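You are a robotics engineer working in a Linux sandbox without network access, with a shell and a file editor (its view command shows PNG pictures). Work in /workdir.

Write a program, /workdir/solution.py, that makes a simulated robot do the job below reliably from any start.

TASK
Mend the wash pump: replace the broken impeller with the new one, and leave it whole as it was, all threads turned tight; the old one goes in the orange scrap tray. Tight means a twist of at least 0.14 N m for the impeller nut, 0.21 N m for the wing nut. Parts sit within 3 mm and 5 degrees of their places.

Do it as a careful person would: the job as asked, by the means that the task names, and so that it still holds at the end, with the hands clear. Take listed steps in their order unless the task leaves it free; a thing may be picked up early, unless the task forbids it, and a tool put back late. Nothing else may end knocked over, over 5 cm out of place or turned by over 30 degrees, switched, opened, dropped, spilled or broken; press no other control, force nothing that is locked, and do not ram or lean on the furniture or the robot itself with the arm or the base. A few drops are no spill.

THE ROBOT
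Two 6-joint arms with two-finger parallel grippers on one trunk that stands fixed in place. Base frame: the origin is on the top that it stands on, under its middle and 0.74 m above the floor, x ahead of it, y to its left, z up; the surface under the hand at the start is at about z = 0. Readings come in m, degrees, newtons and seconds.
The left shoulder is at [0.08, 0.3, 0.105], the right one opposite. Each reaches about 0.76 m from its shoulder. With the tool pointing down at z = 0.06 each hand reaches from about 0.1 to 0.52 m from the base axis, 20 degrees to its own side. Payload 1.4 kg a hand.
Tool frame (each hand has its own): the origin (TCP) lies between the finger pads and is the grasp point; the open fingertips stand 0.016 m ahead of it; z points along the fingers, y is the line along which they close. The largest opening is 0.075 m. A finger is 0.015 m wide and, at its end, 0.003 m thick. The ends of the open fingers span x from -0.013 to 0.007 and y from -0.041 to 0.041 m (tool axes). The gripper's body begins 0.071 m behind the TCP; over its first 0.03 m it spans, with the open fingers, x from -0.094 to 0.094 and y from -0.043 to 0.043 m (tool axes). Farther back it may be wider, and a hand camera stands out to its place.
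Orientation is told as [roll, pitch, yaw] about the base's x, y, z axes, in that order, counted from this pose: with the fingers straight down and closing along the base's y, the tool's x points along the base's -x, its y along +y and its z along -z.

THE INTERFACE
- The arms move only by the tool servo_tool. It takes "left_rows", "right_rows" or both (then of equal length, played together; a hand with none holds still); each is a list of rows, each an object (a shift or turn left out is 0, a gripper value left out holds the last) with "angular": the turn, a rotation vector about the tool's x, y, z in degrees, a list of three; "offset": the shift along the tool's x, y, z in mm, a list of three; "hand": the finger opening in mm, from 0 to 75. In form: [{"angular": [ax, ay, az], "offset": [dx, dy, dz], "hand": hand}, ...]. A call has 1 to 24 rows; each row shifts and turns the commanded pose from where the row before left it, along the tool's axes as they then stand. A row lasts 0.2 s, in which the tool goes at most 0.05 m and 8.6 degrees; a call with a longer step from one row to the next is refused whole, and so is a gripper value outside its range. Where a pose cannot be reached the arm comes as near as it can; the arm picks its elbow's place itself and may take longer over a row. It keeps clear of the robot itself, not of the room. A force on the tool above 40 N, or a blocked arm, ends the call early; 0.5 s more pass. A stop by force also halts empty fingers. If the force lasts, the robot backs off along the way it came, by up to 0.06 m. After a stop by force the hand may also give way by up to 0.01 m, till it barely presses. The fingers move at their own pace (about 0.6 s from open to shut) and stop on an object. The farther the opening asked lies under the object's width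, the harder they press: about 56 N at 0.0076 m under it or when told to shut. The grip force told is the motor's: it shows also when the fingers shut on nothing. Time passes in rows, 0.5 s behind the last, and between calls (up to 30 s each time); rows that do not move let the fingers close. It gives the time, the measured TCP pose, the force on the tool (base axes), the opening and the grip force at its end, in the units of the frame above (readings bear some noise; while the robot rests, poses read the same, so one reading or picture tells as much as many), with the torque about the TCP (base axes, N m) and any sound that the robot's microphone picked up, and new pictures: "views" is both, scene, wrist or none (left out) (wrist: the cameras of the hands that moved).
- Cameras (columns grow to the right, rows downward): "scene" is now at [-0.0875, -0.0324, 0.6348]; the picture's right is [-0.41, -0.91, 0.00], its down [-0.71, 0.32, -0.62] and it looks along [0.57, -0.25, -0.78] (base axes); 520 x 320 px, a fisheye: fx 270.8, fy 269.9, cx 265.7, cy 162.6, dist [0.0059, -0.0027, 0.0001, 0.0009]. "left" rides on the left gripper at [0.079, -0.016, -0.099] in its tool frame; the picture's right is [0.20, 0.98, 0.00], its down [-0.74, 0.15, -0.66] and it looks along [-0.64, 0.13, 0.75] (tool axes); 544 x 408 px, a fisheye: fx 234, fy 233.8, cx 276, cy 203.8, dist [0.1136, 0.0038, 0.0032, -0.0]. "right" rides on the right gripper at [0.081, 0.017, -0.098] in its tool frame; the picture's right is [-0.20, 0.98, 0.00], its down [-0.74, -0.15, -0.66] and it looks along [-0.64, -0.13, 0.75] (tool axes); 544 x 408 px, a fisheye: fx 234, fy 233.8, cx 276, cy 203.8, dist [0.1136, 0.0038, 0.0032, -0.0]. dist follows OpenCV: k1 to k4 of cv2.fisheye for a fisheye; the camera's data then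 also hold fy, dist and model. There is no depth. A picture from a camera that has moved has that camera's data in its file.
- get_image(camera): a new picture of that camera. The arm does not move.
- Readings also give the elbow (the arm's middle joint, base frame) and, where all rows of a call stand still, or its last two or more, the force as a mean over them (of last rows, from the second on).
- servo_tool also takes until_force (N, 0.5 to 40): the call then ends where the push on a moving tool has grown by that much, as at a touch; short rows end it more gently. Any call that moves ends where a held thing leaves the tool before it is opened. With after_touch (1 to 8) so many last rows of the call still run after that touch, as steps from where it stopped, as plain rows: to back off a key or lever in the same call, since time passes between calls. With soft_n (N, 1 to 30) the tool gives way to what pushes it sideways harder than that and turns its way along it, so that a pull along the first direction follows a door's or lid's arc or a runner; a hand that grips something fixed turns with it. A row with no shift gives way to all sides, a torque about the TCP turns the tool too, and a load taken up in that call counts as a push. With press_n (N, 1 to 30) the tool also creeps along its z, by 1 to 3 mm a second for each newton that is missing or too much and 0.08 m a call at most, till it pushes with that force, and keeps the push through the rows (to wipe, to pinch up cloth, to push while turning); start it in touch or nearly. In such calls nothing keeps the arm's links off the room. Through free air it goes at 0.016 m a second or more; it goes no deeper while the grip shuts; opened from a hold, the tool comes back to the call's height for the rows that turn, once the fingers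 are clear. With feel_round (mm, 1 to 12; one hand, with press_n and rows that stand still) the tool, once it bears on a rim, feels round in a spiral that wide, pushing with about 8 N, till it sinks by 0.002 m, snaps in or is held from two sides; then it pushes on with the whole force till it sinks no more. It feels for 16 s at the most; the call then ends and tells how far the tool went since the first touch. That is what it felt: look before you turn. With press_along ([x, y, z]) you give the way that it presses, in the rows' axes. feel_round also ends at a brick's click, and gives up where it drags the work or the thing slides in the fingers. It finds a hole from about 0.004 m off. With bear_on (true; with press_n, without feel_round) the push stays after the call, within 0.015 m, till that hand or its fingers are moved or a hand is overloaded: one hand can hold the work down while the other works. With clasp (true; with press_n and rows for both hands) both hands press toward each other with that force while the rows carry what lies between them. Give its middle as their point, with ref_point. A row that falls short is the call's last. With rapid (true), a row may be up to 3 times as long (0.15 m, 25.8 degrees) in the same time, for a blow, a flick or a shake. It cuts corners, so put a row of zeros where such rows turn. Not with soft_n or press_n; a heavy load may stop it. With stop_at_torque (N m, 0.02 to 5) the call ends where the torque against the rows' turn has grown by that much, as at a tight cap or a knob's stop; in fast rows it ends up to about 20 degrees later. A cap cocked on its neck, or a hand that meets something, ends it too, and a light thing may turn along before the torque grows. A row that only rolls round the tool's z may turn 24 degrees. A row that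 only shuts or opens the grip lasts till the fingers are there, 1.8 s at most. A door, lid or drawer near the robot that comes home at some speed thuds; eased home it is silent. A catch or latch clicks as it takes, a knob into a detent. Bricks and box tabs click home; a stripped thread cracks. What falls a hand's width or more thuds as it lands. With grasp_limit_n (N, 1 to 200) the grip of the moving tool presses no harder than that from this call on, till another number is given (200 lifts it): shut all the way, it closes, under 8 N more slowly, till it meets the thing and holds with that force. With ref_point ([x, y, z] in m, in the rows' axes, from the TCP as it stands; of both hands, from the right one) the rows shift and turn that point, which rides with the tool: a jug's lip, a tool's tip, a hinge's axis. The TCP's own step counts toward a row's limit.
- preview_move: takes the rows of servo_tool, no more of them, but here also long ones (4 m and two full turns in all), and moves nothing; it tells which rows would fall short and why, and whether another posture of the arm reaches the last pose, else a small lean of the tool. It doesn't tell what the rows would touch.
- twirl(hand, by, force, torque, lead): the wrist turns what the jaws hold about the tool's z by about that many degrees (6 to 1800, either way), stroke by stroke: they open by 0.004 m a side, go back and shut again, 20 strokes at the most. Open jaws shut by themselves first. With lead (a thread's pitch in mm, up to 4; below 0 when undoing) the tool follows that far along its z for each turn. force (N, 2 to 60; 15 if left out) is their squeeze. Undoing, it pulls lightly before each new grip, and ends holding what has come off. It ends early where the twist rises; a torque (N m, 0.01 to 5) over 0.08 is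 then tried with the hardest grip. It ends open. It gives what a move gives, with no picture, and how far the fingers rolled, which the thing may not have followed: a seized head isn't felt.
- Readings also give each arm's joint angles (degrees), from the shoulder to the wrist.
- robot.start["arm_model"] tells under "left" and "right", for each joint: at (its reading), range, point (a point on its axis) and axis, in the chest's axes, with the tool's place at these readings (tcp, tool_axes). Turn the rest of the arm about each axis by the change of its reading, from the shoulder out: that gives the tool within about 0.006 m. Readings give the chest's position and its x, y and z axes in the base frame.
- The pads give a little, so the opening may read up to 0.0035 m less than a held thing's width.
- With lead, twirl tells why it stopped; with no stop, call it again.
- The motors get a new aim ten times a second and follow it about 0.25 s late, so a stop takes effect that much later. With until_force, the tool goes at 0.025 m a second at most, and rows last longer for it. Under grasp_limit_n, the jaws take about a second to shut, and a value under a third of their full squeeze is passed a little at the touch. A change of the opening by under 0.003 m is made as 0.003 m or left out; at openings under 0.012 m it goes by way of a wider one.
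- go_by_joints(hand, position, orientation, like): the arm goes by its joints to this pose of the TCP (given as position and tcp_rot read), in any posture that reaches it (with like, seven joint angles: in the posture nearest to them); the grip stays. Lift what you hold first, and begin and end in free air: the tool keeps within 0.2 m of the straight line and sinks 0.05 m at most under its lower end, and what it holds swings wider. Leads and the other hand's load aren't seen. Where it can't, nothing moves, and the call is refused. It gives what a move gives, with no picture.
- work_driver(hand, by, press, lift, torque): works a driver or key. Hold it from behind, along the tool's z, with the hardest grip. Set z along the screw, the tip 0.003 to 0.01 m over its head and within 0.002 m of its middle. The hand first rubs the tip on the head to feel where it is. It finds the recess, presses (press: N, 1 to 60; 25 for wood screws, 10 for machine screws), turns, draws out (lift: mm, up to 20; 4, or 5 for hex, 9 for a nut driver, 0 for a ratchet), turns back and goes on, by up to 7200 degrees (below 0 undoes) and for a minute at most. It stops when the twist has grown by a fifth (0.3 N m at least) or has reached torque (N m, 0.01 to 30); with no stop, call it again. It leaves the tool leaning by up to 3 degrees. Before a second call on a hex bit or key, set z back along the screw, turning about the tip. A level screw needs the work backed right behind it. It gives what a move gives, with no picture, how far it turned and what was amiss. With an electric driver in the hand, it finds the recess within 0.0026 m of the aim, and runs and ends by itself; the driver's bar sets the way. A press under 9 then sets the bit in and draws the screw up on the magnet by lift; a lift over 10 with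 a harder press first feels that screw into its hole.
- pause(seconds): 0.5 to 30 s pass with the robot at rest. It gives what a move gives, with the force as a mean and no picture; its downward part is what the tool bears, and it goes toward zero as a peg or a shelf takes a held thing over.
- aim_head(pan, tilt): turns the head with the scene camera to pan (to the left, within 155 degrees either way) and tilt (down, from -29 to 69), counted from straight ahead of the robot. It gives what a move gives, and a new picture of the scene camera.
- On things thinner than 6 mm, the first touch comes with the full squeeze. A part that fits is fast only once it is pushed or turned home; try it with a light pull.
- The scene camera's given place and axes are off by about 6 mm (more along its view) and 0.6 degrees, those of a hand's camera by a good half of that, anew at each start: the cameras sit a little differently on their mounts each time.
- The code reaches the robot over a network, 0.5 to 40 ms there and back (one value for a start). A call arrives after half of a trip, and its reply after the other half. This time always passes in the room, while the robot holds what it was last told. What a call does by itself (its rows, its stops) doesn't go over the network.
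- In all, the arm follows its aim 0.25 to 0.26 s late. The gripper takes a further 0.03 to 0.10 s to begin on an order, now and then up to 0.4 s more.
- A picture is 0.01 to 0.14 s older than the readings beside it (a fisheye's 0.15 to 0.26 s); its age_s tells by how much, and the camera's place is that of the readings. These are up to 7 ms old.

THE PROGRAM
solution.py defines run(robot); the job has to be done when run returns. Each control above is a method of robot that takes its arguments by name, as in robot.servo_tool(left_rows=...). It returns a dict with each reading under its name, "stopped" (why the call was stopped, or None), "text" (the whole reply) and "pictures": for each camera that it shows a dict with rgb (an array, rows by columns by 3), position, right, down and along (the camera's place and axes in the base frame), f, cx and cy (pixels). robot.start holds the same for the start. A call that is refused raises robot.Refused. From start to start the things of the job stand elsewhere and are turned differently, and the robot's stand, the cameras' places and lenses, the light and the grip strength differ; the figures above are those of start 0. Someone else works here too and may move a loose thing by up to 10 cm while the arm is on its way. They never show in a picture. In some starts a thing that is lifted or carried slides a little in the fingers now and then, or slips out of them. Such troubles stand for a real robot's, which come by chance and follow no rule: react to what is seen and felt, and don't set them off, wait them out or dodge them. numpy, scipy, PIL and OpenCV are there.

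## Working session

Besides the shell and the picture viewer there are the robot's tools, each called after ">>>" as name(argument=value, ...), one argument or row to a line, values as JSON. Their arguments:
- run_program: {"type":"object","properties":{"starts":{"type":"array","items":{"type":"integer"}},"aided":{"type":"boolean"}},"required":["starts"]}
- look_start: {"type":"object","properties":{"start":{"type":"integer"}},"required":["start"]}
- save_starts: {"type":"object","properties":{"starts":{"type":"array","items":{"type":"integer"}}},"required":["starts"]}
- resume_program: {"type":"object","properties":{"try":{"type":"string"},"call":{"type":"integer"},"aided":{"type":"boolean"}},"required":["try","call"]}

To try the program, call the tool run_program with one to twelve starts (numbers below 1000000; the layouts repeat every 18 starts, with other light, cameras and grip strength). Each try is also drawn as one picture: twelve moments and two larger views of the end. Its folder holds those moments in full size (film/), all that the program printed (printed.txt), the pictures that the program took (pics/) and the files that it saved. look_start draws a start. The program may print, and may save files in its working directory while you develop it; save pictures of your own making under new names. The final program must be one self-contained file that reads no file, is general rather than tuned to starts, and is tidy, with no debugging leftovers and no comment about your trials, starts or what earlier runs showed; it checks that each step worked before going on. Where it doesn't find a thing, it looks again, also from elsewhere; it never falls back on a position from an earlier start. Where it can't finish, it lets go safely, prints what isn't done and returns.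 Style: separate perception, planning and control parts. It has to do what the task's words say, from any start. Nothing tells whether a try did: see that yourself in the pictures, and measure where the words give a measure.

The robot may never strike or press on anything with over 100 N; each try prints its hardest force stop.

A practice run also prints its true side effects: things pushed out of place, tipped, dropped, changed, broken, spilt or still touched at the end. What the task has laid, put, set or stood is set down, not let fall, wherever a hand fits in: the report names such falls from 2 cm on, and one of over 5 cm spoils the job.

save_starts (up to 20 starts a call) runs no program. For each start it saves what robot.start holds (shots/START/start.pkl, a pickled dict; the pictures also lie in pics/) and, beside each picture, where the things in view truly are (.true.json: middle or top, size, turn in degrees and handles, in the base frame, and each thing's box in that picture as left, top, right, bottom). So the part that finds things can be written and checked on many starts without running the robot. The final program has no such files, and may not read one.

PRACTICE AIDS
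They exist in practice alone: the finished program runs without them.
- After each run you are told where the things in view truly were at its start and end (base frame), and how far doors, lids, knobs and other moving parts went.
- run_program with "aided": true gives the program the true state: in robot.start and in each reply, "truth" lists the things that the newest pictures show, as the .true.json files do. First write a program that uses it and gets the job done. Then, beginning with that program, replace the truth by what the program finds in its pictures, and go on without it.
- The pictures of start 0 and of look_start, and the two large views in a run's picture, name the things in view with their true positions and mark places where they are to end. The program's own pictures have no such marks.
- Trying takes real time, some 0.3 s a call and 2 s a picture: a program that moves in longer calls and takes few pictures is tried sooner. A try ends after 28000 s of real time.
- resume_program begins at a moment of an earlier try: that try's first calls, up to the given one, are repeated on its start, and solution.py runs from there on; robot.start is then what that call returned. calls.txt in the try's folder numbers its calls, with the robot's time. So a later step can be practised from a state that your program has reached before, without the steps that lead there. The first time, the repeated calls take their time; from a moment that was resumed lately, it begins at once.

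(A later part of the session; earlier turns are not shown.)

```bash
cd /workdir; cat src/a_geometry.py src/c_parts.py src/e_belief.py
```

```text
from dataclasses import dataclass
from functools import cached_property, lru_cache, partial
from itertools import islice

import cv2
import numpy as np
from scipy.spatial import ConvexHull
from scipy.spatial.transform import Rotation

# ======================================================================================
# Geometry. Lengths are mm, angles degrees, poses 4 x 4 matrices.
# ======================================================================================

UP = np.array([0.0, 0.0, 1.0])
TOOL_DOWN = np.diag([-1.0, 1.0, -1.0])


def turn(vector):
    return cv2.Rodrigues(np.radians(np.asarray(vector, float)))[0]


def turn_vector(matrix):
    return Rotation.from_matrix(matrix).as_rotvec(degrees=True)


def squared(matrix):
    """The rotation nearest to a matrix of rounded axes."""
    left, _, right = np.linalg.svd(matrix)
    return left @ right


def pose(position=(0, 0, 0), axes=np.eye(3)):
    result = np.eye(4)
    result[:3, :3], result[:3, 3] = axes, position
    return result


def upright(x, y, z, yaw=0.0):
    return pose((x, y, z), turn((0, 0, yaw)))


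def inverse(T):
    return pose(-T[:3, :3].T @ T[:3, 3], T[:3, :3].T)


def carry(T, points):
    return np.asarray(points, float) @ T[:3, :3].T + T[:3, 3]


def nudge(step):
    """The pose that shifts by step[:3] and turns by step[3:]."""
    return pose(step[:3], turn(step[3:6]))


def step_of(T):
    return np.r_[T[:3, 3], turn_vector(T[:3, :3])]


def shifted(T, shift):
    return pose(shift) @ T


def raised(T, height):
    return shifted(T, height * UP)


def turned(T, vector, about):
    """T turned by a rotation vector about a point, both in the outer frame."""
    axes = turn(vector)
    return pose(about - axes @ about, axes) @ T


def between(A, B, share):
    """The pose so far along the straight way from A to B."""
    swing = turn_vector(A[:3, :3].T @ B[:3, :3])
    return pose(A[:3, 3] + share * (B[:3, 3] - A[:3, 3]), A[:3, :3] @ turn(share * swing))


def gap(A, B):
    """The distance and the angle between two poses."""
    step = step_of(inverse(A) @ B)
    return np.linalg.norm(step[:3]), np.linalg.norm(step[3:])


def adjoint(T):
    """Maps a small step in the inner frame of T to the same step in its outer frame."""
    result = np.zeros((6, 6))
    result[:3, :3] = result[3:, 3:] = T[:3, :3]
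    result[:3, 3:] = np.radians(np.cross(T[:3, 3], T[:3, :3].T).T)
    return result


def spread(sigmas, frame=np.eye(4)):
    """The covariance, in the outer frame, of independent errors in the axes of `frame`."""
    scaled = adjoint(frame) * np.asarray(sigmas, float)
    return scaled @ scaled.T


def heading(vector):
    return np.degrees(np.arctan2(vector[1], vector[0]))


def direction(angle):
    return np.array([np.cos(np.radians(angle)), np.sin(np.radians(angle)), 0.0])


def yaw_of(T):
    return heading(T[:3, 0])


def tilt_of(T):
    return np.degrees(np.arccos(np.clip(T[2, 2], -1, 1)))


def wrap(angle, period=360.0):
    return (angle + period / 2) % period - period / 2


def flat_distance(a, b):
    return np.hypot(a[0] - b[0], a[1] - b[1])


# ======================================================================================
# Perception: the parts, each in a frame under the middle of its foot
# ======================================================================================

BOARD = 8.0           # the parts board's top, above the robot's base
TRAY_FLOOR = 4.0      # above the tray's foot
PLATE = 66.0          # this and the heights below are above the motor's foot
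IMPELLER_SEAT = 70.0
CAP_SEAT = 83.0
SHAFT_TOP = 94.0
WING_SEAT = 102.0
STUD_TOP = 113.0
THREAD = 6.0          # a nut leaves its thread this far above its seat; the pitch is 1 mm
STUDS = [60.0 * direction(angle) for angle in (0, 125, -125)]


def motor_shape():
    shape = Shape().ring(72, 64.8, 90).ring(72, 59.6, 60).tube(71.6, 59.9, 64.5).ring(40.55, 69.3, 48, bulge=1.4)
    shape.block(box_corners((-60, 60), (-60, 60), (0, 3))).block(box_corners((-40, 40), (-55, 55), (0, 55)))
    for stud in map(pose, STUDS):
        shape.tube(2.64, 68, 101, 8, frame=stud).tube(3.1, 102, 108, 2, frame=stud)
        shape.tube(2.1, 108.5, STUD_TOP, 2, frame=stud).ring(1.95, 113.4, 8, frame=stud)
    return shape.tube(3.1, PLATE, SHAFT_TOP)


def housing_shape():
    shape = Shape().ring(47.08, 36.3, 72).tube(47, 0, 36, 5)
    shape.ring(18.76, 60, 48, -1).ring(22.55, 60.25, 40).tube(22.2, 36, 55, 3, bore=18.8).tube(22, 55, 60, bore=18.8)
    spout = pose((0, 0, 18.4), turn((0, -90, 0)))
    shape.tube(13, 47, 74, 8, frame=spout).tube(13.5, 74, 81.4, frame=spout).ring(12.45, 81.7, 20, frame=spout)
    for stud in map(pose, STUDS):
        shape.tube(8.65, 0, 36, 5, frame=stud).ring(8.6, 36.3, 16, 1, frame=stud)
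    return shape


def guide_ring_shape():
    shape = Shape().ring(38.07, 21.4, 72).tube(37.8, 0, 21.2, 3, bore=13.6)
    return shape.ring(17.47, 34.25, 40).tube(17.3, 21.2, 34, 2, bore=13.6).ring(13.34, 34, 32, -1)


def impeller_shape():
    shape = Shape().ring(25.5, 1.4, 60, bulge=1.8).tube(26.5, 0, 2.9)
    return shape.ring(8.06, 13, 24, 1).tube(7.9, 0, 12.8).ring(4.1, 12.9, 20, -1)


def cap_shape():
    shape = Shape().ring(11, -0.2, 30).ring(11.06, 13.6, 36).ring(9.85, 15.3, 30)
    return shape.tube(11.05, 0.6, 13.4, 5).tube(9.3, 0, 15)


def wing_nut_shape():
    wing = Shape().outline(np.array([(11.8, -1.85, 20), (16, -1.85, 19.5), (16, 1.85, 19.5), (11.8, 1.85, 20)]), 2)
    wing.line((7.4, -1.85, 13.2), (11.8, -1.85, 20), 4).line((7.4, 1.85, 13.2), (11.8, 1.85, 20), 4)
    wing.block([(x, y, z) for x, z in ((7, 4), (7, 12.5), (12, 19.7), (15.7, 19.3), (15.7, 14)) for y in (-1.6, 1.6)])
    hub = Shape().ring(7.5, 13.05, 20).ring(3.3, 12.9, 10, -1).tube(7.4, 0, 12.8)
    return hub.add(wing).add(wing, upright(0, 0, 0, 180))


def tray_shape():
    shape = Shape().block(box_corners((-53, 53), (-53, 53), (0, TRAY_FLOOR - 0.5)))
    wall = Shape().line((55, -44, 21), (55, 44, 21), 16).line((54.4, -44, 1), (54.4, 44, 1), 16)
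    wall.line((52.3, -44, 21), (52.3, 44, 21), 6).block(box_corners((52.5, 54.2), (-52, 52), (1.5, 20.5)))
    for yaw in (0, 90, 180, 270):
        shape.add(wall, upright(0, 0, 0, yaw))
    return shape


@dataclass(frozen=True, eq=False)
class Kind:
    """What a part looks like and how it is held."""

    name: str
    shape: Shape
    radius: float            # of the room it needs on the board
    height: float
    period: float            # the turn after which it looks the same; 0 if it is round
    face: tuple              # radius and height of a ring on its top, where its colour is judged
    warmth: tuple            # the range of log(red / blue) there
    tips: float = 0.0        # how far above its foot the fingertips hold it
    width: float = 0.0       # the opening that is read when it is held
    gape: float = 0.0        # the opening with which the fingers come
    entry: float = 0.0       # how far above its seat it begins to be guided
    tight: float = 0.0       # the torque to which it is turned; 0 if it has no thread


MOTOR = Kind('motor', motor_shape(), 86, STUD_TOP, 360, (52, PLATE), (-0.6, 0.8))
TRAY = Kind('scrap tray', tray_shape(), 78, 22, 90, (42, TRAY_FLOOR), (0.42, 9))
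HOUSING = Kind('housing', housing_shape(), 82, 60, 360, (35, 36), (-0.5, 0.7), 40, 43.9, 70, STUD_TOP - PLATE)
GUIDE_RING = Kind('guide ring', guide_ring_shape(), 38, 34, 0, (28, 22), (-9, -0.05), 25.5, 33.5, 58, 16)
OLD_IMPELLER = Kind('old impeller', impeller_shape(), 27, 13, 0, (19, 4), (0.2, 9), 0.6, 52.9, 70, 24)
NEW_IMPELLER = Kind('new impeller', impeller_shape(), 27, 13, 0, (19, 4), (-0.5, 0.45), 0.6, 52.9, 70, 24)
CAP = Kind('impeller nut', cap_shape(), 11, 15, 0, (6, 15), (0.2, 9), 3, 21, 44, 11, 0.25)
WING_NUT = Kind('wing nut', wing_nut_shape(), 16, 20, 180, (5.5, 13), (-0.7, 0.9), 3.5, 13.4, 42, 11, 0.35)


def finger_edges(opening, eye):
    """The edges of the two fingers that a hand camera at `eye` sees against the background."""
    shape = Shape()
    for side in (-1, 1):
        def at(z, width, x=None):
            return (5.39 + 0.0071 * (16 - z) if x is None else x), side * (opening / 2 + width), z

        if side * eye[1] > 0:
            outer = at(14, 3.02), at(-12.95, 7.32), at(-50, 22.03)
        else:
            outer = at(14, 2.69), at(-12.18, 7.62), at(-44, 21.21)
        shape.line(*outer[:2], 10).line(*outer[1:], 16).line(at(16, 0.8, 4.47), at(16, 1.2, 4.47), 2)
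        if side * eye[1] < opening / 2 - 3:
            shape.line(at(4, 0.92, -20.5), at(-31, 0.92, -40.8), 20)
        elif side * eye[1] > opening / 2 + 3:
            shape.line(at(9, 0.92), at(-35, 0.92), 20)
    return shape


def gripper_pieces(opening, camera_side):
    """The corners of convex pieces that together hold the gripper, in the tool's frame."""
    knuckle = [(6, 0, -12), (6, 7.6, -12), (-31, 0, -12), (-31, 7.6, -12)]
    tip = [(x, width, 16) for x in (5.5, -13) for width in (0, 3)]
    root = [(7, 0, -66), (7, 25, -66), (7, 24, -50), (-75, 0, -60), (-75, 24, -60)]
    fingers = [np.array([(x, side * (opening / 2 + width), z) for x, width, z in knuckle + end], float)
               for side in (-1, 1) for end in (tip, root)]
    body = box_corners((-94, 8), (-52, 52), (-58, -150))
    rail = box_corners((-70, 8), (-68 * camera_side, 86 * camera_side), (-75, -150))
    camera = box_corners((8, 98), (-8 * camera_side, 48 * camera_side), (-82, -135))
    return fingers + [body, rail, camera]


@lru_cache(maxsize=None)
def gripper_screen(opening):
    """What the gripper hides from its own camera."""
    shape = Shape()
    for piece in gripper_pieces(opening, 1)[:5]:
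        shape.block(piece, 2.0)
    return shape


# ======================================================================================
# Perception: one Kalman filter over the arms' errors and the places of all things
# ======================================================================================

class Belief:
    """The joint covariance of the small errors of all frames."""

    SHAPE_NOISE = spread((0.15, 0.15, 0.15, 0.08, 0.08, 0.12))

    def __init__(self):
        self.covariance = np.zeros((0, 0))
        self.members = []

    def enrol(self, member, size):
        start = len(self.covariance)
        self.covariance = np.pad(self.covariance, (0, size))
        self.members.append(member)
        return slice(start, start + size)

    def remap(self, slot, matrix):
        """The errors in the slot become the matrix times what they were."""
        self.covariance[slot, :] = matrix @ self.covariance[slot, :]
        self.covariance[:, slot] = self.covariance[:, slot] @ matrix.T

    def loosen(self, slot, covariance):
        self.covariance[slot, slot] += covariance

    def relation(self, frame, observer):
        """A frame's pose in the observer's frame, and how that changes with the errors."""
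        T, rates = frame.locate()
        origin, origin_rates = observer.locate()
        return inverse(origin) @ T, adjoint(inverse(T)) @ (rates - origin_rates)

    def expect(self, frame, observer):
        T, rates = self.relation(frame, observer)
        return T, rates @ self.covariance @ rates.T + self.SHAPE_NOISE

    def absorb(self, frame, observer, fit):
        """Takes in a fit that was made with `expect` as its prior."""
        T, rates = self.relation(frame, observer)
        link = self.covariance @ rates.T
        prior = rates @ link + self.SHAPE_NOISE
        gain = link @ np.linalg.inv(prior)
        target = fit.T
        change = np.zeros(len(link))
        for _ in range(2):
            step = gain @ (step_of(inverse(T) @ target) + rates @ change) - change
            change += step
            for member in self.members:
                member.correct(step[member.slot])
            T = self.relation(frame, observer)[0]
        shrink = np.linalg.solve(np.eye(6) + fit.information @ prior, fit.information)
        self.covariance -= link @ shrink @ link.T
        self.covariance = (self.covariance + self.covariance.T) / 2


class Frame:
    """A pose within a parent frame, or within the base frame if there is no parent."""

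    def __init__(self, belief, parent=None, T=np.eye(4), sigmas=np.zeros(6)):
        self.belief, self.slot = belief, belief.enrol(self, 6)
        self.put(parent, T, sigmas)

    def put(self, parent, T, sigmas):
        self.parent, self.T = parent, T
        self.belief.remap(self.slot, np.zeros((6, 6)))
        self.loosen(sigmas)

    def loosen(self, sigmas):
        self.belief.loosen(self.slot, spread(sigmas))

    def displace(self, step):
        """The frame moves by a known step in its own axes."""
        self.T = self.T @ step
        self.belief.remap(self.slot, adjoint(inverse(step)))

    def hand_over(self, parent, sigmas):
        """From now on the frame rides with another parent; it stays where it is."""
        T, rates = self.belief.relation(self, parent or Origin(self.belief))
        change = np.eye(rates.shape[1])
        change[self.slot] = rates
        self.belief.covariance = change @ self.belief.covariance @ change.T
        self.parent, self.T = parent, T
        self.loosen(sigmas)

    def correct(self, step):
        self.T = self.T @ nudge(step)

    def locate(self):
        origin, rates = (self.parent or Origin(self.belief)).locate()
        T = origin @ self.T
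        rates[:, self.slot] += adjoint(T)
        return T, rates

    @property
    def place(self):
        return self.parent.place @ self.T if self.parent else self.T

    @property
    def position(self):
        return self.place[:3, 3]


class Origin:
    def __init__(self, belief):
        self.size = len(belief.covariance)

    def locate(self):
        return np.eye(4), np.zeros((6, self.size))


class Chain:
    """An arm's kinematics, from the model that the robot gives."""

    def __init__(self, model, chest):
        self.joints = [i for i, axis in enumerate(model['axis']) if np.linalg.norm(axis) > 0.5]
        self.rest, self.limits, axes, points = (
            np.array(model[key], float)[self.joints] for key in ('at', 'range', 'axis', 'point'))
        self.axes = axes / np.linalg.norm(axes, axis=1)[:, None] @ chest[:3, :3].T
        self.points = carry(chest, points * 1000)
        self.tool = chest @ pose(np.array(model['tcp']) * 1000, squared(np.array(model['tool_axes']).T))

    def forward(self, angles):
        """The tool's pose, and its step in the base frame for one degree of each joint."""
        axes, origin, rates = np.eye(3), np.zeros(3), np.empty((6, 6))
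        for number, (axis, point, angle) in enumerate(zip(self.axes, self.points, angles - self.rest)):
            rates[:3, number], rates[3:, number] = origin + axes @ point, axes @ axis
            axes = axes @ turn(axis * angle)
            origin = rates[:3, number] - axes @ point
        rates[:3] = np.radians(np.cross(rates[:3].T, rates[3:].T).T)
        return pose(origin, axes) @ self.tool, rates

    def bearing(self, point):
        return heading(point - self.points[0])

    def seed(self, T):
        """Joint angles that face the pose, with the elbow up."""
        wrist = carry(T @ inverse(self.tool), self.points[-1])
        bearing = self.bearing(wrist) - self.bearing(self.points[-1])
        roll = wrap(heading((T @ inverse(self.tool))[:3, 0]) - bearing)
        return self.rest + np.array([bearing * self.axes[0, 2], 0, 0, 0, 0, roll * self.axes[-1, 2]])

    def solve(self, T, angles=None):
        angles = self.seed(T) if angles is None else np.array(angles)
        for _ in range(25):
            now, rates = self.forward(angles)
            miss = step_of(inverse(now) @ T)
            if np.abs(miss).max() < 0.005:
                return angles
            step = np.linalg.solve(adjoint(inverse(now)) @ rates + 1e-7 * np.eye(6), miss)
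            angles = angles + step * min(1, 25 / np.abs(step).max())
        return None

    def slack(self, angles):
        """How far the joints are from their nearest limit."""
        if angles is None:
            return -90.0
        return min((angles - self.limits[:, 0]).min(), (self.limits[:, 1] - angles).min())


class ToolFrame:
    """Where the tool truly is: the arm's base is off its place, and each joint off its reading, with some play."""

    STAND = np.array([3.5, 3.5, 4.5, 0.6, 0.6, 0.1])
    OFFSET = np.array([0.7, 0.8, 0.8, 2.5, 2.5, 2.5])
    PLAY = np.array([0.05, 0.05, 0.06, 0.10, 0.10, 0.10])
    PLAY_SPAN = 12.0

    def __init__(self, belief, chain, camera_side):
        self.belief, self.chain, self.camera_side, self.slot = belief, chain, camera_side, belief.enrol(self, 18)
        self.play = slice(self.slot.stop - 6, self.slot.stop)
        self.stand, self.errors, self.angles = np.eye(4), np.zeros(12), chain.rest
        at_rest = adjoint(pose(chain.tool[:3, 3]))
        link = np.diag(np.r_[self.STAND, self.OFFSET, self.PLAY])
        link[:3, 6:12] = -np.linalg.solve(at_rest, chain.forward(chain.rest)[1])[:3] * self.OFFSET
        link[:6] = np.hstack([at_rest @ link[:6, :6], link[:6, 6:]])
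        belief.loosen(self.slot, link @ link.T)

    @property
    def bias(self):
        return self.errors[:6] + self.errors[6:]

    def read(self, T):
        """Takes the tool's pose as read; the play fades as the joints move."""
        angles = self.chain.solve(T, self.angles)
        if angles is None or self.chain.slack(angles) < -3:
            angles = self.chain.solve(T)
        moved = np.abs(angles - self.angles)
        kept = np.exp(-np.hypot(moved, 0.3 * moved.max()) / self.PLAY_SPAN)
        self.belief.remap(self.play, np.diag(kept))
        self.belief.loosen(self.play, np.diag(self.PLAY ** 2 * (1 - kept ** 2)))
        self.errors[6:] *= kept
        self.angles = angles

    def strain(self):
        """A force on the tool has come or gone, and the arm bends by more than it reads."""
        self.belief.loosen(self.play, np.diag((4 * self.PLAY) ** 2))

    def correct(self, step):
        self.stand = self.stand @ nudge(step[:6])
        self.errors += step[6:]

    def locate(self):
        T, joint_rates = self.chain.forward(self.angles + self.bias)
        rates = np.zeros((6, len(self.belief.covariance)))
        rates[:, self.slot] = adjoint(self.stand) @ np.hstack([np.eye(6), joint_rates, joint_rates])
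        return self.stand @ T, rates

    def place_at(self, angles):
        """Where the tool truly is at some joint readings."""
        return self.stand @ self.chain.forward(angles + self.bias)[0]

    @property
    def place(self):
        return self.place_at(self.angles)

    def angles_for(self, T, near=None):
        """The joint readings at which the tool is truly at T, or None."""
        angles = self.chain.solve(inverse(self.stand) @ T, None if near is None else near + self.bias)
        return None if angles is None else angles - self.bias

    def slack(self, T):
        return self.chain.slack(self.angles_for(T))
```

```bash
cd /workdir; cat src/f_world.py src/g_planning.py
```

```text
# ======================================================================================
# Perception: the things of the job, how they are followed and how they are found
# ======================================================================================

NEAR_LIMIT, FAR_LIMIT = 80, 490      # the work is done between these distances ahead of the robot


class Thing(Frame):
    """A thing stands in the base frame, or rides on the pump or in a hand."""

    def __init__(self, belief, kind, seat=None):
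        super().__init__(belief)
        self.kind, self.seat = kind, seat
        self.lost = True
        self.landmark = False     # whether its edges count in fitting what it rides on
        self.unwound = 0.0        # of a nut on the pump: the turns from its seat

    @property
    def held(self):
        return isinstance(self.parent, ToolFrame)

    @property
    def mishap(self):
        """The covariance of a slide in the fingers, or of a small push."""
        if self.held:
            return self.in_fingers((2.5, 0.3, 2.5, 1.5, 6, 3))
        if self.kind is MOTOR:
            return spread((4, 4, 0.3, 0.2, 0.2, 2))
        return spread((5, 5, 2, 2, 2, 6))

    def take(self, tool):
        """The fingers have shut on it, which has set it square and midway between them."""
        T = inverse(tool.place) @ self.place
        T = turned(T, (np.degrees(np.arcsin(T[1, 2])) * -1, 0, 0), carry(T, self.kind.tips * UP))
        self.put(tool, shifted(T, (0, -carry(T, self.kind.tips * UP)[1], 0)), np.zeros(6))
        self.belief.loosen(self.slot, self.in_fingers((0.7, 0.2, 0.7, 0.8, 1.5, 5 if self.kind is WING_NUT else 1)))
        self.landmark = False

    def in_fingers(self, sigmas):
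        """The covariance of errors along and about the axes of the tool that holds it."""
        return spread(sigmas, inverse(self.T) @ pose((0, 0, 10)))

    def stand(self):
        """The hand has let it go on something level."""
        self.hand_over(None, (0.5, 0.5, 0.5, 0, 0, 2))
        self.displace(inverse(self.T) @ upright(*self.position, yaw_of(self.T)))
        self.belief.remap(self.slot, np.diag([1.0, 1, 1, 0, 0, 1]))
        self.loosen((0, 0, 0, 0.5, 0.5, 0))


class World:
    SURE = 0.42           # the support from which a fit is believed where the thing was expected
    SURER = 0.5           # the same for a thing that was searched for
    GREEN = 0.06

    def __init__(self):
        self.belief = Belief()
        self.pump, self.tray = Thing(self.belief, MOTOR), Thing(self.belief, TRAY)
        self.housing = Thing(self.belief, HOUSING, pose(PLATE * UP))
        self.ring = Thing(self.belief, GUIDE_RING, pose(PLATE * UP))
        self.cap = Thing(self.belief, CAP, pose(CAP_SEAT * UP))
        self.old = Thing(self.belief, OLD_IMPELLER, pose(IMPELLER_SEAT * UP))
        self.new = Thing(self.belief, NEW_IMPELLER, pose(IMPELLER_SEAT * UP))
        self.nuts = [Thing(self.belief, WING_NUT, pose(stud + WING_SEAT * UP)) for stud in STUDS]
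        fitted = [self.housing, self.ring, self.cap, self.old] + self.nuts
        self.things = [self.pump, self.tray, self.new] + fitted
        for part in fitted:
            part.put(self.pump, part.seat, (0.1, 0.1, 0.1, 0.1, 0.1, 0.1))
            part.lost, part.landmark = False, part.kind is not WING_NUT
        self.cells = np.array([(x, y, BOARD) for x in range(NEAR_LIMIT, FAR_LIMIT, 5) for y in range(-640, 641, 5)])
        self.bare = np.zeros(len(self.cells), bool)

    def others(self, thing=None):
        """The things, apart from one and what rides on it, whose places are known."""
        return [other for other in self.things if other is not thing and not other.lost
                and not (other.parent is self.pump and (thing is self.pump or self.pump.lost))]

    def off_seat(self, part):
        """A part's pose in the frame of its seat."""
        return inverse(self.pump.place @ part.seat) @ part.place

    def looks(self, thing):
        shape = Shape().add(thing.kind.shape)
        for rider in self.things:
            if rider.parent is thing and not rider.lost:
                shape.add(rider.kind.shape, rider.T, rider.landmark)
        return shape

    def screen(self, view, thing=None):
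        """All that may hide a thing, in the camera's frame."""
        screen, back = Shape().add(view.screen), inverse(view.camera.place)
        for other in self.others(thing):
            screen.add(other.kind.shape, back @ other.place, False)
        return screen

    def colour_share(self, view, kind, T, screen):
        """How much of a thing's top has its colour; a half if too little of it shows."""
        radius, height = kind.face
        points = carry(T, [radius * direction(angle) + height * UP for angle in range(0, 360, 15)])
        points = points[view.shows(points, screen)]
        if len(points) < 5:
            return 0.5
        warmth, greenness = view.tints(points)
        return np.mean((kind.warmth[0] < warmth) & (warmth < kind.warmth[1]) & (greenness < self.GREEN))

    def see_fingers(self, view, tool, opening):
        """Corrects the place of a hand's camera by the fingers; tells whether they were found."""
        T, covariance = self.belief.expect(tool, view.camera)
        fit = Fitter(view, finger_edges(opening, inverse(T)[:3, 3]), Shape(), T, covariance).best(5)
        if fit.support > self.SURE:
            self.belief.absorb(tool, view.camera, fit)
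        return fit.support > self.SURE

    def see(self, view, thing):
        """Corrects the belief by a picture; tells whether the thing is about where it was expected."""
        shape, screen = self.looks(thing), self.screen(view, thing)
        T, covariance = self.belief.expect(thing, view.camera)
        fit = Fitter(view, shape, screen, T, covariance).best()
        upset = Fitter(view, shape, screen, T, covariance + thing.mishap).best()
        moved = upset.support > max(fit.support + 0.1, self.SURE)
        fit = upset if moved else fit
        if fit.support < self.SURE or self.colour_share(view, thing.kind, fit.T, screen) < 0.5:
            return False
        if moved:
            self.belief.loosen(thing.slot, thing.mishap)
        self.belief.absorb(thing, view.camera, fit)
        return True

    def turn_scores(self, view, thing):
        """How well the picture agrees with each turn of a thing about its axis, in steps of five degrees."""
        T, covariance = self.belief.expect(thing, view.camera)
        return Fitter(view, thing.kind.shape, self.screen(view, thing), T, covariance).turn_scores(T, thing.kind.period)

    def fit_freely(self, view, thing, screen, T):
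        """The best fit near a pose, with the thing turned in any way about its axis."""
        shape, covariance = self.looks(thing), spread((5, 5, 5, 4, 4, 6))
        fitter = Fitter(view, shape, screen, T, covariance)
        fit = fitter.refine(T, (5, 4, 3, 2, 1.5, 1.5))
        if not thing.kind.period:
            return fit
        scores = fitter.turn_scores(fit.T, thing.kind.period)
        peaks = np.where((scores >= np.roll(scores, 1)) & (scores >= np.roll(scores, -1)), scores, 0)
        guesses = [fit.T @ upright(0, 0, 0, 5 * index) for index in np.argsort(-peaks)[:3]]
        fits = [Fitter(view, shape, screen, guess, covariance).refine(guess) for guess in guesses]
        return max([fit] + fits, key=lambda each: each.support)

    def leads(self, view, thing, screen, centre, reach, floor):
        """Poses on a level near a point where the picture has edges like the thing's, the likeliest first."""
        shape, back, tile = self.looks(thing), inverse(view.camera.place), spread((9, 9, 0.5, 0.3, 0.3, 0.3))
        offsets = 45.0 * np.arange(-int(reach / 45), int(reach / 45) + 1)
        spots = [centre[:2] + (x, y) for x in offsets for y in offsets if np.hypot(x, y) <= reach + 20]
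        guesses = [back @ upright(x, y, floor) for x, y in spots if NEAR_LIMIT < x < FAR_LIMIT]
        if thing.kind is TRAY:
            guesses = [T @ upright(0, 0, 0, yaw) for T in guesses if self.colour_share(view, TRAY, T, screen) > 0.5
                       for yaw in range(0, 90, 10)]
        leads = [lead for T in guesses for lead in Fitter(view, shape, screen, T, tile).starts(2)]
        taken = [other.position for other in self.others(thing) if other not in (self.pump, self.tray)]
        for _, T in sorted(leads, key=lambda lead: -lead[0]):
            position = carry(view.camera.place, T[:3, 3])
            if all(np.linalg.norm(position - other) > 8 for other in taken):
                taken.append(position)
                if self.colour_share(view, thing.kind, T, screen) > 0.55:
                    yield T

    def search(self, view, thing, centre, reach, floor=BOARD):
        """Looks for a thing that stands on a level anywhere near a point; tells whether it is there."""
        screen = self.screen(view, thing)
        fits = [self.fit_freely(view, thing, screen, T)
                for T in islice(self.leads(view, thing, screen, centre, reach, floor), 5)]
        fits = [fit for fit in fits if fit.support > self.SURER and fit.count > 0.35 * len(thing.kind.shape.edges)
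                and self.colour_share(view, thing.kind, fit.T, screen) > 0.75]
        if not fits:
            return False
        T = max(fits, key=lambda fit: fit.support).T
        place = view.camera.place @ T
        rocking = {MOTOR: 0.15, TRAY: 1.5}.get(thing.kind, 5)
        thing.put(None, upright(*place[:2, 3], floor, yaw_of(place)), (30, 30, 0.3 + rocking / 2, rocking, rocking, 10))
        thing.lost = False
        fitter = Fitter(view, self.looks(thing), screen, *self.belief.expect(thing, view.camera))
        self.belief.absorb(thing, view.camera, fitter.refine(T))
        return True

    def search_pump(self, view, part):
        """Looks for a lost part on its seat, then lying on the pump; tells whether it is there."""
        was, height = part.place, np.clip(part.unwound, 0, THREAD)
        part.put(self.pump, raised(part.seat, height), (0.7, 0.7, 1.5, 1, 1, 1))
        part.landmark = False
        if part.kind is WING_NUT:
            part.displace(upright(0, 0, 0, 5 * np.argmax(self.turn_scores(view, part))))
        elif part.kind is GUIDE_RING:
            part.displace(upright(0, 0, 0, yaw_of(inverse(part.place) @ was)))
        if self.see(view, part) and np.hypot(*self.off_seat(part)[:2, 3]) < 3:
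            part.lost = False
            return True
        part.put(None, was, np.ones(6))
        floors = [PLATE] + [WING_SEAT] * (self.housing.parent is self.pump and not self.housing.lost)
        return any(self.search(view, part, self.pump.position, 70, self.pump.position[2] + floor) for floor in floors)

    def map_board(self, view, within=None):
        """Notes which cells of the board the picture shows bare."""
        chosen = np.nonzero(np.ones(len(self.cells)) if within is None else within)[0]
        back, screen = inverse(view.camera.place), self.screen(view)
        for angle in (0, 90, 180, 270):
            chosen = chosen[view.shows(carry(back, self.cells[chosen] + 6 * direction(angle)), screen)]
        if len(chosen):
            warmth, greenness = view.tints(carry(back, self.cells[chosen]))
            self.bare[chosen] = (greenness > self.GREEN) & (warmth > -0.2)

    def is_bare(self, points, margin):
        """Whether the board is bare under some points and a little way round them."""
        low, high = points.min(0)[:2] - margin, points.max(0)[:2] + margin
        under = ((self.cells[:, :2] >= low) & (self.cells[:, :2] <= high)).all(1)
        return low[0] > NEAR_LIMIT and self.bare[under].mean() > 0.985


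# ======================================================================================
# Planning: how parts are held, where they are put, and ways that keep the gripper clear
# ======================================================================================

def down(position, yaw):
    """The tool pointing straight down, with its camera looking towards `yaw`."""
    return pose(position, turn((0, 0, yaw)) @ TOOL_DOWN)


def tool_yaw(T):
    return heading(T[:3, 1]) - 90


def hold_of(kind, yaw, pitch):
    """The tool's pose in the frame of a part that it holds, pitched about the line of closing."""
    T = down((kind.tips + 16) * UP, yaw)
    T = turned(T, -pitch * T[:3, 1], (kind.tips + 6) * UP)
    return raised(T, kind.tips - carry(T, [(7, 0, 16), (-13, 0, 16)])[:, 2].min())


def within_reach(tool, T, slack=3.0, most=55.0):
    """T with the fingers leaning away from the arm's base as far as the wrist needs it, or None."""
    axis, fingertips, lean = direction(tool.chain.bearing(T[:3, 3]) - 90), carry(T, (0, 0, 10)), 0.0
    while lean <= most:
        candidate = turned(T, lean * axis, fingertips)
        lack = slack - tool.slack(candidate)
        if lack <= 0:
            return candidate
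        lean += min(0.2 + lack / 2, 4)
    return None


def skin(corners, spacing):
    """Points all over the convex hull of some corners."""
    points = []
    for triangle in corners[ConvexHull(corners).simplices]:
        count = int(np.linalg.norm(triangle - np.roll(triangle, 1, 0), axis=1).max() / spacing) + 1
        shares = np.array([(a, b, count - a - b) for a in range(count + 1) for b in range(count + 1 - a)])
        points.append(shares @ triangle / count)
    points = np.vstack([corners] + points)
    return points[np.unique(np.round(points / (0.7 * spacing)), axis=0, return_index=True)[1]]


@lru_cache(maxsize=None)
def gripper_points(opening, camera_side):
    spacings = (5, 9, 5, 9, 16, 18, 16)
    return np.vstack([skin(*pair) for pair in zip(gripper_pieces(opening, camera_side), spacings)])


@lru_cache(maxsize=None)
def part_points(kind):
    rims = [carry(solid.frame, [solid.radius * direction(angle) + z * UP
                                for angle in range(0, 360, 20) for z in (solid.low, solid.high)])
            for solid in kind.shape.solids if isinstance(solid, Tube)]
    return np.vstack(rims + [kind.shape.edges[:, :3]])


def clearance(points, T, obstacles):
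    return obstacles.distance(carry(T, points)).min()


class Planner:
    PITCHES = (0, 2, 4, 6, 8, 11, 14, 18, 22, 26, 30)
    MARGIN = 14.0
    PUMP_BERTH = 185.0    # from the pump's axis to a parked part, so that the gripper's body clears the pump

    def __init__(self, world, tools):
        self.world, self.tools = world, tools
        beyond = [(x, y, z) for x, z in ((FAR_LIMIT, 0), (FAR_LIMIT + 110, 270), (900, 270), (900, 0)) for y in (-900, 900)]
        self.room = Shape().block(beyond).tube(50, -50, 100).tube(38, 0, 700, frame=pose(axes=turn((0, -10, 0))))
        for tool in tools:
            self.room.tube(62, -50, 150, frame=pose(tool.chain.points[0] * (1, 1, 0)))

    def obstacles(self, without=None):
        shape = Shape().add(self.room)
        for thing in self.world.others(without):
            if not thing.held:
                shape.add(thing.kind.shape, thing.place, False)
        return shape

    def nearest_tools(self, point):
        return sorted(self.tools, key=lambda tool: flat_distance(tool.chain.points[0], point))

    def route(self, tool, start, goal, points):
        """Joint angles that lead up, across and down with the points clear of everything, or None."""
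        first, last = tool.angles_for(start, tool.angles), tool.angles_for(goal)
        if tool.chain.slack(last) < 0:
            return None
        obstacles = self.obstacles()
        ends = [(T[:3, 3], clearance(points, T, obstacles) - 2) for T in (start, goal)]

        def is_clear(a, b):
            for share in np.linspace(0, 1, int(np.abs(b - a).max() / 3) + 3)[1:]:
                T = tool.place_at(a + (b - a) * share)
                needed = min([self.MARGIN] + [room + 0.25 * flat_distance(end, T[:3, 3]) for end, room in ends])
                if clearance(points, T, obstacles) < needed:
                    return False
            return True

        def above(T, height):
            lifts = np.linspace(0, height - T[2, 3], int(np.ceil((height - T[2, 3] - 5) / 54)) + 1)[1:]
            poses = [within_reach(tool, raised(T, lift)) for lift in lifts]
            return [None if each is None else tool.angles_for(each) for each in poses]

        if flat_distance(start[:3, 3], goal[:3, 3]) < 30 and is_clear(first, last):
            return [last]
        lowest = max(start[2, 3], goal[2, 3], BOARD + 45 + start[2, 3] - carry(start, points)[:, 2].min())
        for height in lowest + np.arange(0, 200, 25):
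            waypoints = above(start, height) + above(goal, height)[::-1] + [last]
            if all(angles is not None for angles in waypoints) and all(map(is_clear, [first] + waypoints, waypoints)):
                return waypoints
        return None

    def awkwardness(self, tool, kind, T, lift, obstacles):
        """The cost of taking or leaving a part with the tool at T; infinite where that cannot be done."""
        if tool.slack(raised(T, lift)) < 1.5 or tool.slack(T) < 1.5:
            return np.inf
        points = gripper_points(int(kind.gape), tool.camera_side)
        room = clearance(points[points[:, 2] < 8], T, obstacles)
        twist = abs(wrap(tool_yaw(T) - tool.chain.bearing(T[:3, 3])))
        return twist / 30 + max(0, 16 - room) + 40 * abs(T[2, 1]) if room > 2 else np.inf

    def handiest(self, tool, part, hold, places, lift):
        """The cost and the best of some places for a part that is held so, or None."""
        obstacles = self.obstacles(part)
        options = [(self.awkwardness(tool, part.kind, place @ hold, lift, obstacles), place) for place in places]
        cost, place = min(options, key=lambda option: option[0])
        return place if cost < np.inf else None

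    def turned_ways(self, tool, hold, place):
        """A place turned about its axis so that the tool faces in various ways."""
        ahead = tool.chain.bearing(place[:3, 3]) - tool_yaw(place @ hold)
        return [place @ upright(0, 0, 0, ahead + twist) for twist in range(-90, 91, 30)]

    def on_pump(self, tool, part, hold):
        """The part's place on the pump, if the tool can bring it there."""
        seat, lift = self.world.pump.place @ part.seat, part.kind.entry + 4
        if part.kind.tight:
            ways = self.turned_ways(tool, hold, seat)
            return ways[-1] if min(tool.slack(raised(way @ hold, lift)) for way in ways[2:5]) > 0.5 else None
        keeps_its_turn = part.kind in (HOUSING, GUIDE_RING)
        return self.handiest(tool, part, hold, [seat] if keeps_its_turn else self.turned_ways(tool, hold, seat), lift)

    def in_tray(self, tool, part, hold):
        floor = upright(*self.world.tray.position + TRAY_FLOOR * UP)
        return self.handiest(tool, part, hold, self.turned_ways(tool, hold, floor), 10)

    def on_board(self, tool, part, hold):
        """A free place on the board: large parts stay near the pump, small ones go to the far edge."""
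        world, kind = self.world, part.kind
        spots = world.cells[world.bare & (world.cells[:, :2] % 15 == 5).all(1)]
        away = np.hypot(*(spots - world.pump.position)[:, :2].T)
        reach = np.hypot(*(spots - tool.chain.points[0])[:, :2].T)
        order = np.argsort(away + 3 * np.maximum(reach - 350, 0) - (2 * spots[:, 0] if kind.radius < 20 else 0))
        order = order[((away > self.PUMP_BERTH - 0.3 * kind.radius) & (reach > 175) & (reach < 470))[order]]
        obstacles, tried = self.obstacles(part), []
        for spot in spots[order]:
            if obstacles.distance([spot + 5 * UP])[0] < min(kind.radius, 50) + 28:
                continue
            if any(flat_distance(spot, other) < 30 for other in tried):
                continue
            ways = [upright(*spot, yaw_of(part.place))] if kind is HOUSING else self.turned_ways(tool, hold, pose(spot))
            if self.has_room(part, ways[0], obstacles, 18):
                place = self.handiest(tool, part, hold, ways, 10)
                tried.append(spot)
                if place is not None or len(tried) == 5:
                    return place
        return None

    def has_room(self, part, place, obstacles, margin):
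        rim = [part.kind.radius * direction(angle) for angle in range(0, 360, 15)]
        points = carry(place, part_points(HOUSING) if part.kind is HOUSING else rim)
        return self.world.is_bare(points, margin) and obstacles.distance(points).min() > margin + 6

    def grasp(self, part, destination):
        """A tool and a hold with which a part can be taken and brought to its destination, or None."""
        kind, obstacles = part.kind, self.obstacles(part)
        seated = part.parent is self.world.pump
        for pitch in self.PITCHES:
            for tool in self.nearest_tools(part.position):
                ahead = tool.chain.bearing(part.position) - yaw_of(part.place)
                yaws = (0, 180) if kind is WING_NUT else ahead + np.arange(-105, 106, 15)
                holds = [hold_of(kind, yaw, pitch) for yaw in yaws]
                if seated and kind.tight:
                    holds = holds[:1] if self.on_pump(tool, part, holds[0]) is not None else []
                else:
                    lift = kind.entry + 4 if seated else 10
                    costs = [self.awkwardness(tool, kind, part.place @ hold, lift, obstacles) for hold in holds]
                    holds = [holds[index] for index in np.argsort(costs) if costs[index] < np.inf]
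                for hold in holds[:len(holds) if kind in (HOUSING, GUIDE_RING) and not seated else 1]:
                    if destination(tool, part, hold) is not None:
                        return tool, hold
        return None
```

```bash
cd /workdir; cat src/d_vision.py src/i_lookout.py; cat dev/tc.sh dev/tr.sh dev/crops.py
```

```text
# ======================================================================================
# Perception: pictures, and fitting shapes to them
# ======================================================================================

def camera_pose(picture):
    axes = squared(np.array([picture[key] for key in ('right', 'down', 'along')], float).T)
    return pose(np.array(picture['position']) * 1000, axes)


class View:
    """A fisheye picture, the frame of its camera, and the solids of the robot that stand before it."""

    def __init__(self, picture, camera, screen):
        self.camera, self.screen = camera, screen
        self.focal = np.array([picture['f'], picture.get('fy', picture['f'])])
        self.centre = np.array([picture['cx'], picture['cy']])
        self.warp = np.r_[np.array(picture.get('dist', np.zeros(4)))[::-1], 1.0]
        self.rgb = np.asarray(picture['rgb'])[..., :3]
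        self.smooth = cv2.GaussianBlur(self.rgb.astype(np.float32), (0, 0), 0.7)
        self.size = np.array(self.rgb.shape[1::-1])

    def project(self, points):
        """Pixels of points in the camera's frame."""
        radial = np.hypot(points[..., 0], points[..., 1]) + 1e-12
        angle = np.arctan2(radial, points[..., 2])
        scale = angle * np.polyval(self.warp, angle ** 2) / radial
        return points[..., :2] * scale[..., None] * self.focal + self.centre

    def shows(self, points, screen, margin=5):
        """Which points in the camera's frame are in the picture and not behind the screen."""
        pixels = self.project(points)
        inside = ((pixels > margin) & (pixels < self.size - 1 - margin)).all(-1)
        inside &= np.linalg.norm(pixels - self.centre, axis=-1) < 0.515 * self.size[0]
        inside[inside] = ~screen.hides(points[inside], np.zeros(3))
        return inside

    def colours(self, pixels):
        pixels = np.asarray(pixels, np.float32)
        grid = pixels.reshape(len(pixels), -1, 2)
        values = cv2.remap(self.smooth, grid[..., 0], grid[..., 1], cv2.INTER_LINEAR,
                           borderMode=cv2.BORDER_REPLICATE)
        return values.reshape(pixels.shape[:-1] + (3,))

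    def tints(self, points):
        """How warm and how green the picture is at points in the camera's frame."""
        red, green, blue = np.log(self.colours(self.project(points)) + 4).T
        return red - blue, green - np.maximum(red, blue)

    @cached_property
    def strength(self):
        """For each of eight normal directions, a map of how clear an edge is near each pixel."""
        level = cv2.GaussianBlur(self.smooth.mean(2), (0, 0), 2)[..., None] + 30
        across = cv2.Sobel(self.smooth, cv2.CV_32F, 1, 0, scale=0.125) / level
        down = cv2.Sobel(self.smooth, cv2.CV_32F, 0, 1, scale=0.125) / level
        xx, xy, yy = (np.einsum('ijk,ijk->ij', a, b) for a, b in ((across, across), (across, down), (down, down)))
        total = xx + yy + 1e-9
        maps = []
        for angle in np.arange(8) * np.pi / 8:
            cos, sin = float(np.cos(angle)), float(np.sin(angle))
            share = (xx * cos * cos + 2 * xy * cos * sin + yy * sin * sin) / total
            clear = cv2.GaussianBlur(share * share * share * total / (total + 0.06 ** 2), (0, 0), 1.2)
            maps.append(np.pad(clear, Fitter.WIDEST))
        return np.array(maps)


@dataclass
class Fit:
    """A shape's pose in the camera's frame, with the share of its visible edges that were found."""

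    T: np.ndarray
    support: float
    count: int
    information: np.ndarray


class Fitter:
    """Lays a shape's edges on a picture's. Poses are in the camera's frame."""

    NOISE = 0.6
    FAINTEST = 0.03
    WIDEST = 90

    def __init__(self, view, shape, screen, guess, covariance):
        self.view, self.shape, self.screen = view, shape, screen
        self.guess, self.covariance, self.prior = guess, covariance, np.linalg.inv(covariance)

    def visible(self, T):
        eye = inverse(T)[:3, 3]
        edges = self.shape.edges_from(eye)
        edges = edges[self.view.shows(carry(T, edges[:, :3]), self.screen)]
        return edges[~self.shape.hides(edges[:, :3], eye)]

    def lay(self, edges, T):
        """The edges' pixels and normals."""
        pixels = self.view.project(carry(T, edges[:, :3]))
        along = self.view.project(carry(T, edges[:, :3] + 0.2 * edges[:, 3:6])) - pixels
        along /= np.linalg.norm(along, axis=1)[:, None] + 1e-12
        return pixels, np.c_[along[:, 1], -along[:, 0]]

    def cells(self, edges, T):
        """Where the edges lie in the view's maps of strength."""
        pixels, normals = self.lay(edges, T)
        columns, rows = np.round(pixels).astype(int).T + self.WIDEST
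        return np.round(np.arctan2(normals[:, 1], normals[:, 0]) * 8 / np.pi).astype(int) % 8, rows, columns

    def rates(self, edges, T):
        """How each edge's pixel moves with each of the six parts of a step."""
        pixels = self.view.project(carry(T, edges[:, :3]))
        moved = np.array([carry(T @ nudge(step), edges[:, :3]) for step in 0.01 * np.eye(6)])
        return (self.view.project(moved) - pixels).transpose(1, 2, 0) / 0.01

    def search(self, pixels, normals, signs, reach):
        """How far along each normal the clearest edge lies, and how clear it is."""
        steps = np.arange(-reach - 1.5, reach + 1.51, 0.5)
        along = normals[:, ::-1] * [-1, 1]
        line = pixels[:, None] + steps[None, :, None] * normals[:, None]
        profile = sum(self.view.colours(line + side * along[:, None]) for side in (-1.2, 0, 1.2)) / 3
        slope = profile[:, 4:] - profile[:, :-4]
        slope = slope / (2 * profile.mean((1, 2))[:, None, None] + 60)
        size = np.linalg.norm(slope, axis=2)
        size = np.where(slope.sum(2) * signs[:, None] < 0, 0, size)
        steps = steps[3:-3]
        before, here, after = size[:, :-2], size[:, 1:-1], size[:, 2:]
        peaks = np.where((here >= before) & (here >= after), here, 0)
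        best = np.argmax(np.sqrt(peaks) * np.exp(-0.5 * (steps / reach) ** 2), axis=1)
        a, b, c, peak = (values[np.arange(len(pixels)), best] for values in (before, here, after, peaks))
        offset = steps[best] + 0.25 * np.clip((a - c) / (a - 2 * b + c - 1e-9), -1, 1)
        return offset, np.where(peak > self.FAINTEST, peak / (peak + 0.04), 0)

    def refine(self, T, reaches=(3, 2, 1.5, 1.5)):
        support, edges, information = 0.0, [], np.zeros((6, 6))
        for number, reach in enumerate(reaches):
            if number % 2 == 0:
                edges = self.visible(T)
            if len(edges) < 8:
                return Fit(T, 0.0, 0, information)
            pixels, normals = self.lay(edges, T)
            offset, clear = self.search(pixels, normals, edges[:, 6], reach)
            slope = np.einsum('nij,ni->nj', self.rates(edges, T), normals)
            astray = step_of(inverse(self.guess) @ T)
            step = np.zeros(6)
            for width in (reach, reach / 2, reach / 3.5, reach / 3.5):
                weight = clear / (1 + ((offset - slope @ step) / width) ** 2) ** 2 / self.NOISE ** 2
                information = slope.T @ (slope * weight[:, None])
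                step = np.linalg.solve(information + self.prior, slope.T @ (weight * offset) - self.prior @ astray)
            T = T @ nudge(step)
            support = np.mean(np.minimum(clear / 0.7, 1) * np.exp(-0.5 * ((offset - slope @ step) / 0.6) ** 2))
        return Fit(T, support, len(edges), information)

    def starts(self, number):
        """Scores and poses that put the shape where the picture has edges like its own."""
        edges = self.visible(self.guess)
        if len(edges) < 8:
            return []
        mean_rate = self.rates(edges, self.guess).mean(0)
        wander = mean_rate @ self.covariance @ mean_rate.T + np.eye(2)
        reach = np.minimum(3 * np.sqrt(np.diag(wander)) + 2, self.WIDEST).astype(int)
        score = np.zeros(2 * reach[::-1] + 1, np.float32)
        for index, v, u in zip(*self.cells(edges, self.guess)):
            score += self.view.strength[index, v - reach[1]:v + reach[1] + 1, u - reach[0]:u + reach[0] + 1]
        rows, columns = np.nonzero(score >= cv2.dilate(score, np.ones((5, 5))))
        gain = self.covariance @ mean_rate.T @ np.linalg.inv(wander)
        return [(score[rows[i], columns[i]] / (len(edges) + 10), self.guess @ nudge(gain @ ([columns[i], rows[i]] - reach)))
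                for i in np.argsort(-score[rows, columns])[:number]]

    def turn_scores(self, T, period):
        """How well the edges meet the picture's as the shape turns about its axis in steps of five degrees."""
        scores = []
        for yaw in np.arange(0, period, 5):
            candidate = T @ upright(0, 0, 0, yaw)
            edges = self.visible(candidate)
            scores.append(self.view.strength[self.cells(edges, candidate)].sum() / (len(edges) + 10))
        return np.array(scores)

    def merit(self, fit):
        astray = step_of(inverse(self.guess) @ fit.T)
        return fit.support - 0.004 * astray @ self.prior @ astray

    def best(self, number=3):
        fits = [self.refine(T, (5, 4, 3, 2, 1.5, 1.5)) for _, T in self.starts(number)]
        fit, wander = max([self.refine(self.guess)] + fits, key=self.merit), np.sqrt(self.covariance[5, 5])
        turns = wander * np.array([-1.8, -0.9, 0.9, 1.8]) if wander > 1.5 else []
        return max([fit] + [self.refine(fit.T @ upright(0, 0, 0, yaw)) for yaw in turns], key=self.merit)


# ======================================================================================
# Control: where the cameras are taken to learn about the arms and to find things
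# ======================================================================================

class Lookout:
    PUMP_OUTLOOKS = ((20, 190, 0), (10, 175, -80), (20, 165, 0), (10, 175, 80), (40, 185, 30))

    def __init__(self, robot, world, arms):
        self.world, self.arms, self.head = world, arms, Head(robot, world.belief)
        self.middle = np.array([(NEAR_LIMIT + FAR_LIMIT) / 2, 0, 0])

    def survey(self):
        """Takes the arms out of the head's view, finds the things and maps the bare board."""
        world = self.world
        for hand in self.arms.hands:
            self.arms.retire(hand)
        for pan in (0, -35, 35):
            view = self.head.look(pan)
            for thing in (world.pump, world.tray, world.new):
                if thing.lost:
                    world.search(view, thing, self.middle, 620)
            world.map_board(view, ~world.bare)
            if not any(thing.lost for thing in world.things):
                break
        if world.pump.lost:
            self.find(world.pump)

    def calibrate(self):
        """Learns how each hand's camera and joints are off, and how the wing nuts are turned."""
        world, scores = self.world, 0
        for hand in self.arms.hands:
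            self.learn_camera(hand)
            for short, height, twist in self.PUMP_OUTLOOKS:
                self.hover(hand, world.pump.position, height, twist, short)
                view = self.spot(hand, world.pump)
                scores = scores + np.array([world.turn_scores(view, nut) for nut in world.nuts])
        for nut, row in zip(world.nuts, scores):
            nut.displace(upright(0, 0, 0, 5 * np.argmax(row)))

    def learn_camera(self, hand):
        found = 0
        for bearing in (0, 25, -25):
            place = hand.chain.points[0] * (1, 1, 0) + 240 * direction(bearing) + 180 * UP
            self.arms.travel(hand, down(place, bearing), 45)
            for opening in (45, 15, 75):
                hand.grip(opening)
                found += self.world.see_fingers(hand.look(), hand.tool, hand.opening)
            if found >= 3:
                break
        if not found:
            raise Trouble(f'the {hand.side} camera does not show the fingers')
        about_fingertips = spread((0.1, 0.1, 0.1, 0.5, 0.5, 0.5), inverse(hand.camera.T))
        self.world.belief.loosen(hand.camera.slot, about_fingertips)

    def hover(self, hand, point, height, twist=0.0, short=0.0):
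        """Holds a hand's camera over a point."""
        bearing = hand.chain.bearing(point)
        reach = max(flat_distance(point, hand.chain.points[0]) - short, 170)
        place = hand.chain.points[0] * (1, 1, 0) + reach * direction(bearing) + height * UP
        self.arms.travel(hand, down(place, bearing + twist), None if hand.load else 75)

    def spot(self, hand, thing):
        """Looks where a thing should be, and round there if it has been moved."""
        view = hand.look()
        if self.world.see(view, thing) or self.world.search(view, thing, thing.position, 135):
            return view
        thing.lost = True
        raise Trouble(f'the {thing.kind.name} is not where it was')

    def look_round(self, thing, point, twists=(0, -70, 70)):
        """Looks for a thing near a point with a hand's camera; tells whether it was found."""
        world, point = self.world, np.array(point)
        hands = [self.arms.hand_of(tool) for tool in self.arms.planner.nearest_tools(point)]
        near_pump = not world.pump.lost and thing is not world.pump and flat_distance(point, world.pump.position) < 150
        height = 190 if near_pump or thing.kind.radius > 50 else 130
        for twist in twists:
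            try:
                self.hover(hands[0], point, height, twist, 10)
            except Trouble:
                continue
            view = hands[0].look()
            if near_pump and world.see(view, world.pump) and thing.seat is not None and world.search_pump(view, thing):
                return True
            if world.search(view, thing, point, 180):
                return True
        return False

    def find(self, thing):
        """Looks for a lost thing where it was last, then with the head, then all over the table."""
        if np.any(thing.position) and self.look_round(thing, thing.position):
            return
        if thing.kind.radius > 20:
            for pan in (0, -35, 35):
                for hand in self.arms.hands:
                    self.arms.retire(hand)
                if self.world.search(self.head.look(pan), thing, self.middle, 620):
                    thing.lost = True
                    if self.look_round(thing, thing.position):
                        return
        points = [(x, y, 0) for x in (190, 350) for y in range(-450, 451, 180)]
        for point in sorted(points, key=lambda point: flat_distance(point, thing.position)):
            if self.look_round(thing, point, (0,)):
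                return
        raise Trouble(f'the {thing.kind.name} cannot be found')


#!/bin/bash
# tc.sh run from_call to_call [width]: a compact trace
awk -v a=$2 -v b=$3 '/^#[0-9]+ /{n=substr($1,2)+0} n>=a&&n<=b' /workdir/runs/$1/trace.txt | grep -v "stopped in row" | sed -E "s/  +/ /g; s/\[ /[/g; s/ \]/]/g; s/\. / /g; s/\.\]/]/g; s/-0([] ])/0\1/g; s/'rapid': True,? ?//; s/'//g; s/\{\}//; s/stop_at_torque/ST/; s/until_force/UF/; s/ col 1.00//; s/ sd\[.*//; s/ \[[0-9]+\] / /; s/ q4 [0-9]+//; s/(lag\[[^]]*\])\[[^]]*\]/\1/; s/ \/ ([0-9.]+) n[0-9]+ d\[[^]]*\]/ \/\1/" | awk '/^ (at|twist) /{printf "%s",$0; next} {printf "\n%s",$0} END{print ""}' | cut -c1-${4:-260}
#!/bin/bash
# tr.sh run from_step to_step [width]
awk "/====== step $2 /{p=1} /====== step $3 /{p=0} p" /workdir/runs/$1/trace.txt | sed 's/  */ /g; s/\[ /[/g; s/ \]/]/g; s/\. / /g; s/\.\]/]/g; s/-0 /0 /g' | cut -c1-${4:-230}
"""crops.py attr kindname half scale cols run:call ... -> v/crops.png"""
import os; os.environ['OMP_NUM_THREADS']='1'
import sys,re; sys.path.insert(0,'/workdir/dev'); from tools import *
G=env(); globals().update(G); ims=[]; attr,half,S,cols=sys.argv[1],*map(int,sys.argv[2:5])
for a in sys.argv[5:]:
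    run,n=a.split(':'); n=int(n); run=run.replace('s','_start')
    job,h,v=at_look(G,run,n); w=job.world; c=eval('w.'+attr)
    T,C=w.belief.expect(c,v.camera); F=Fitter(v,w.looks(c),w.screen(v,c),T,C+c.mishap); fit=F.best()
    ims.append(crop(v,carry(fit.T,(0,0,c.kind.height/2)),half,S,None if os.environ.get('PLAIN') else carry(fit.T,F.visible(fit.T)[:,:3]),f"{a[4:]} {fit.support:.2f}"))
tile(ims,cols,'/workdir/v/crops.png')
```

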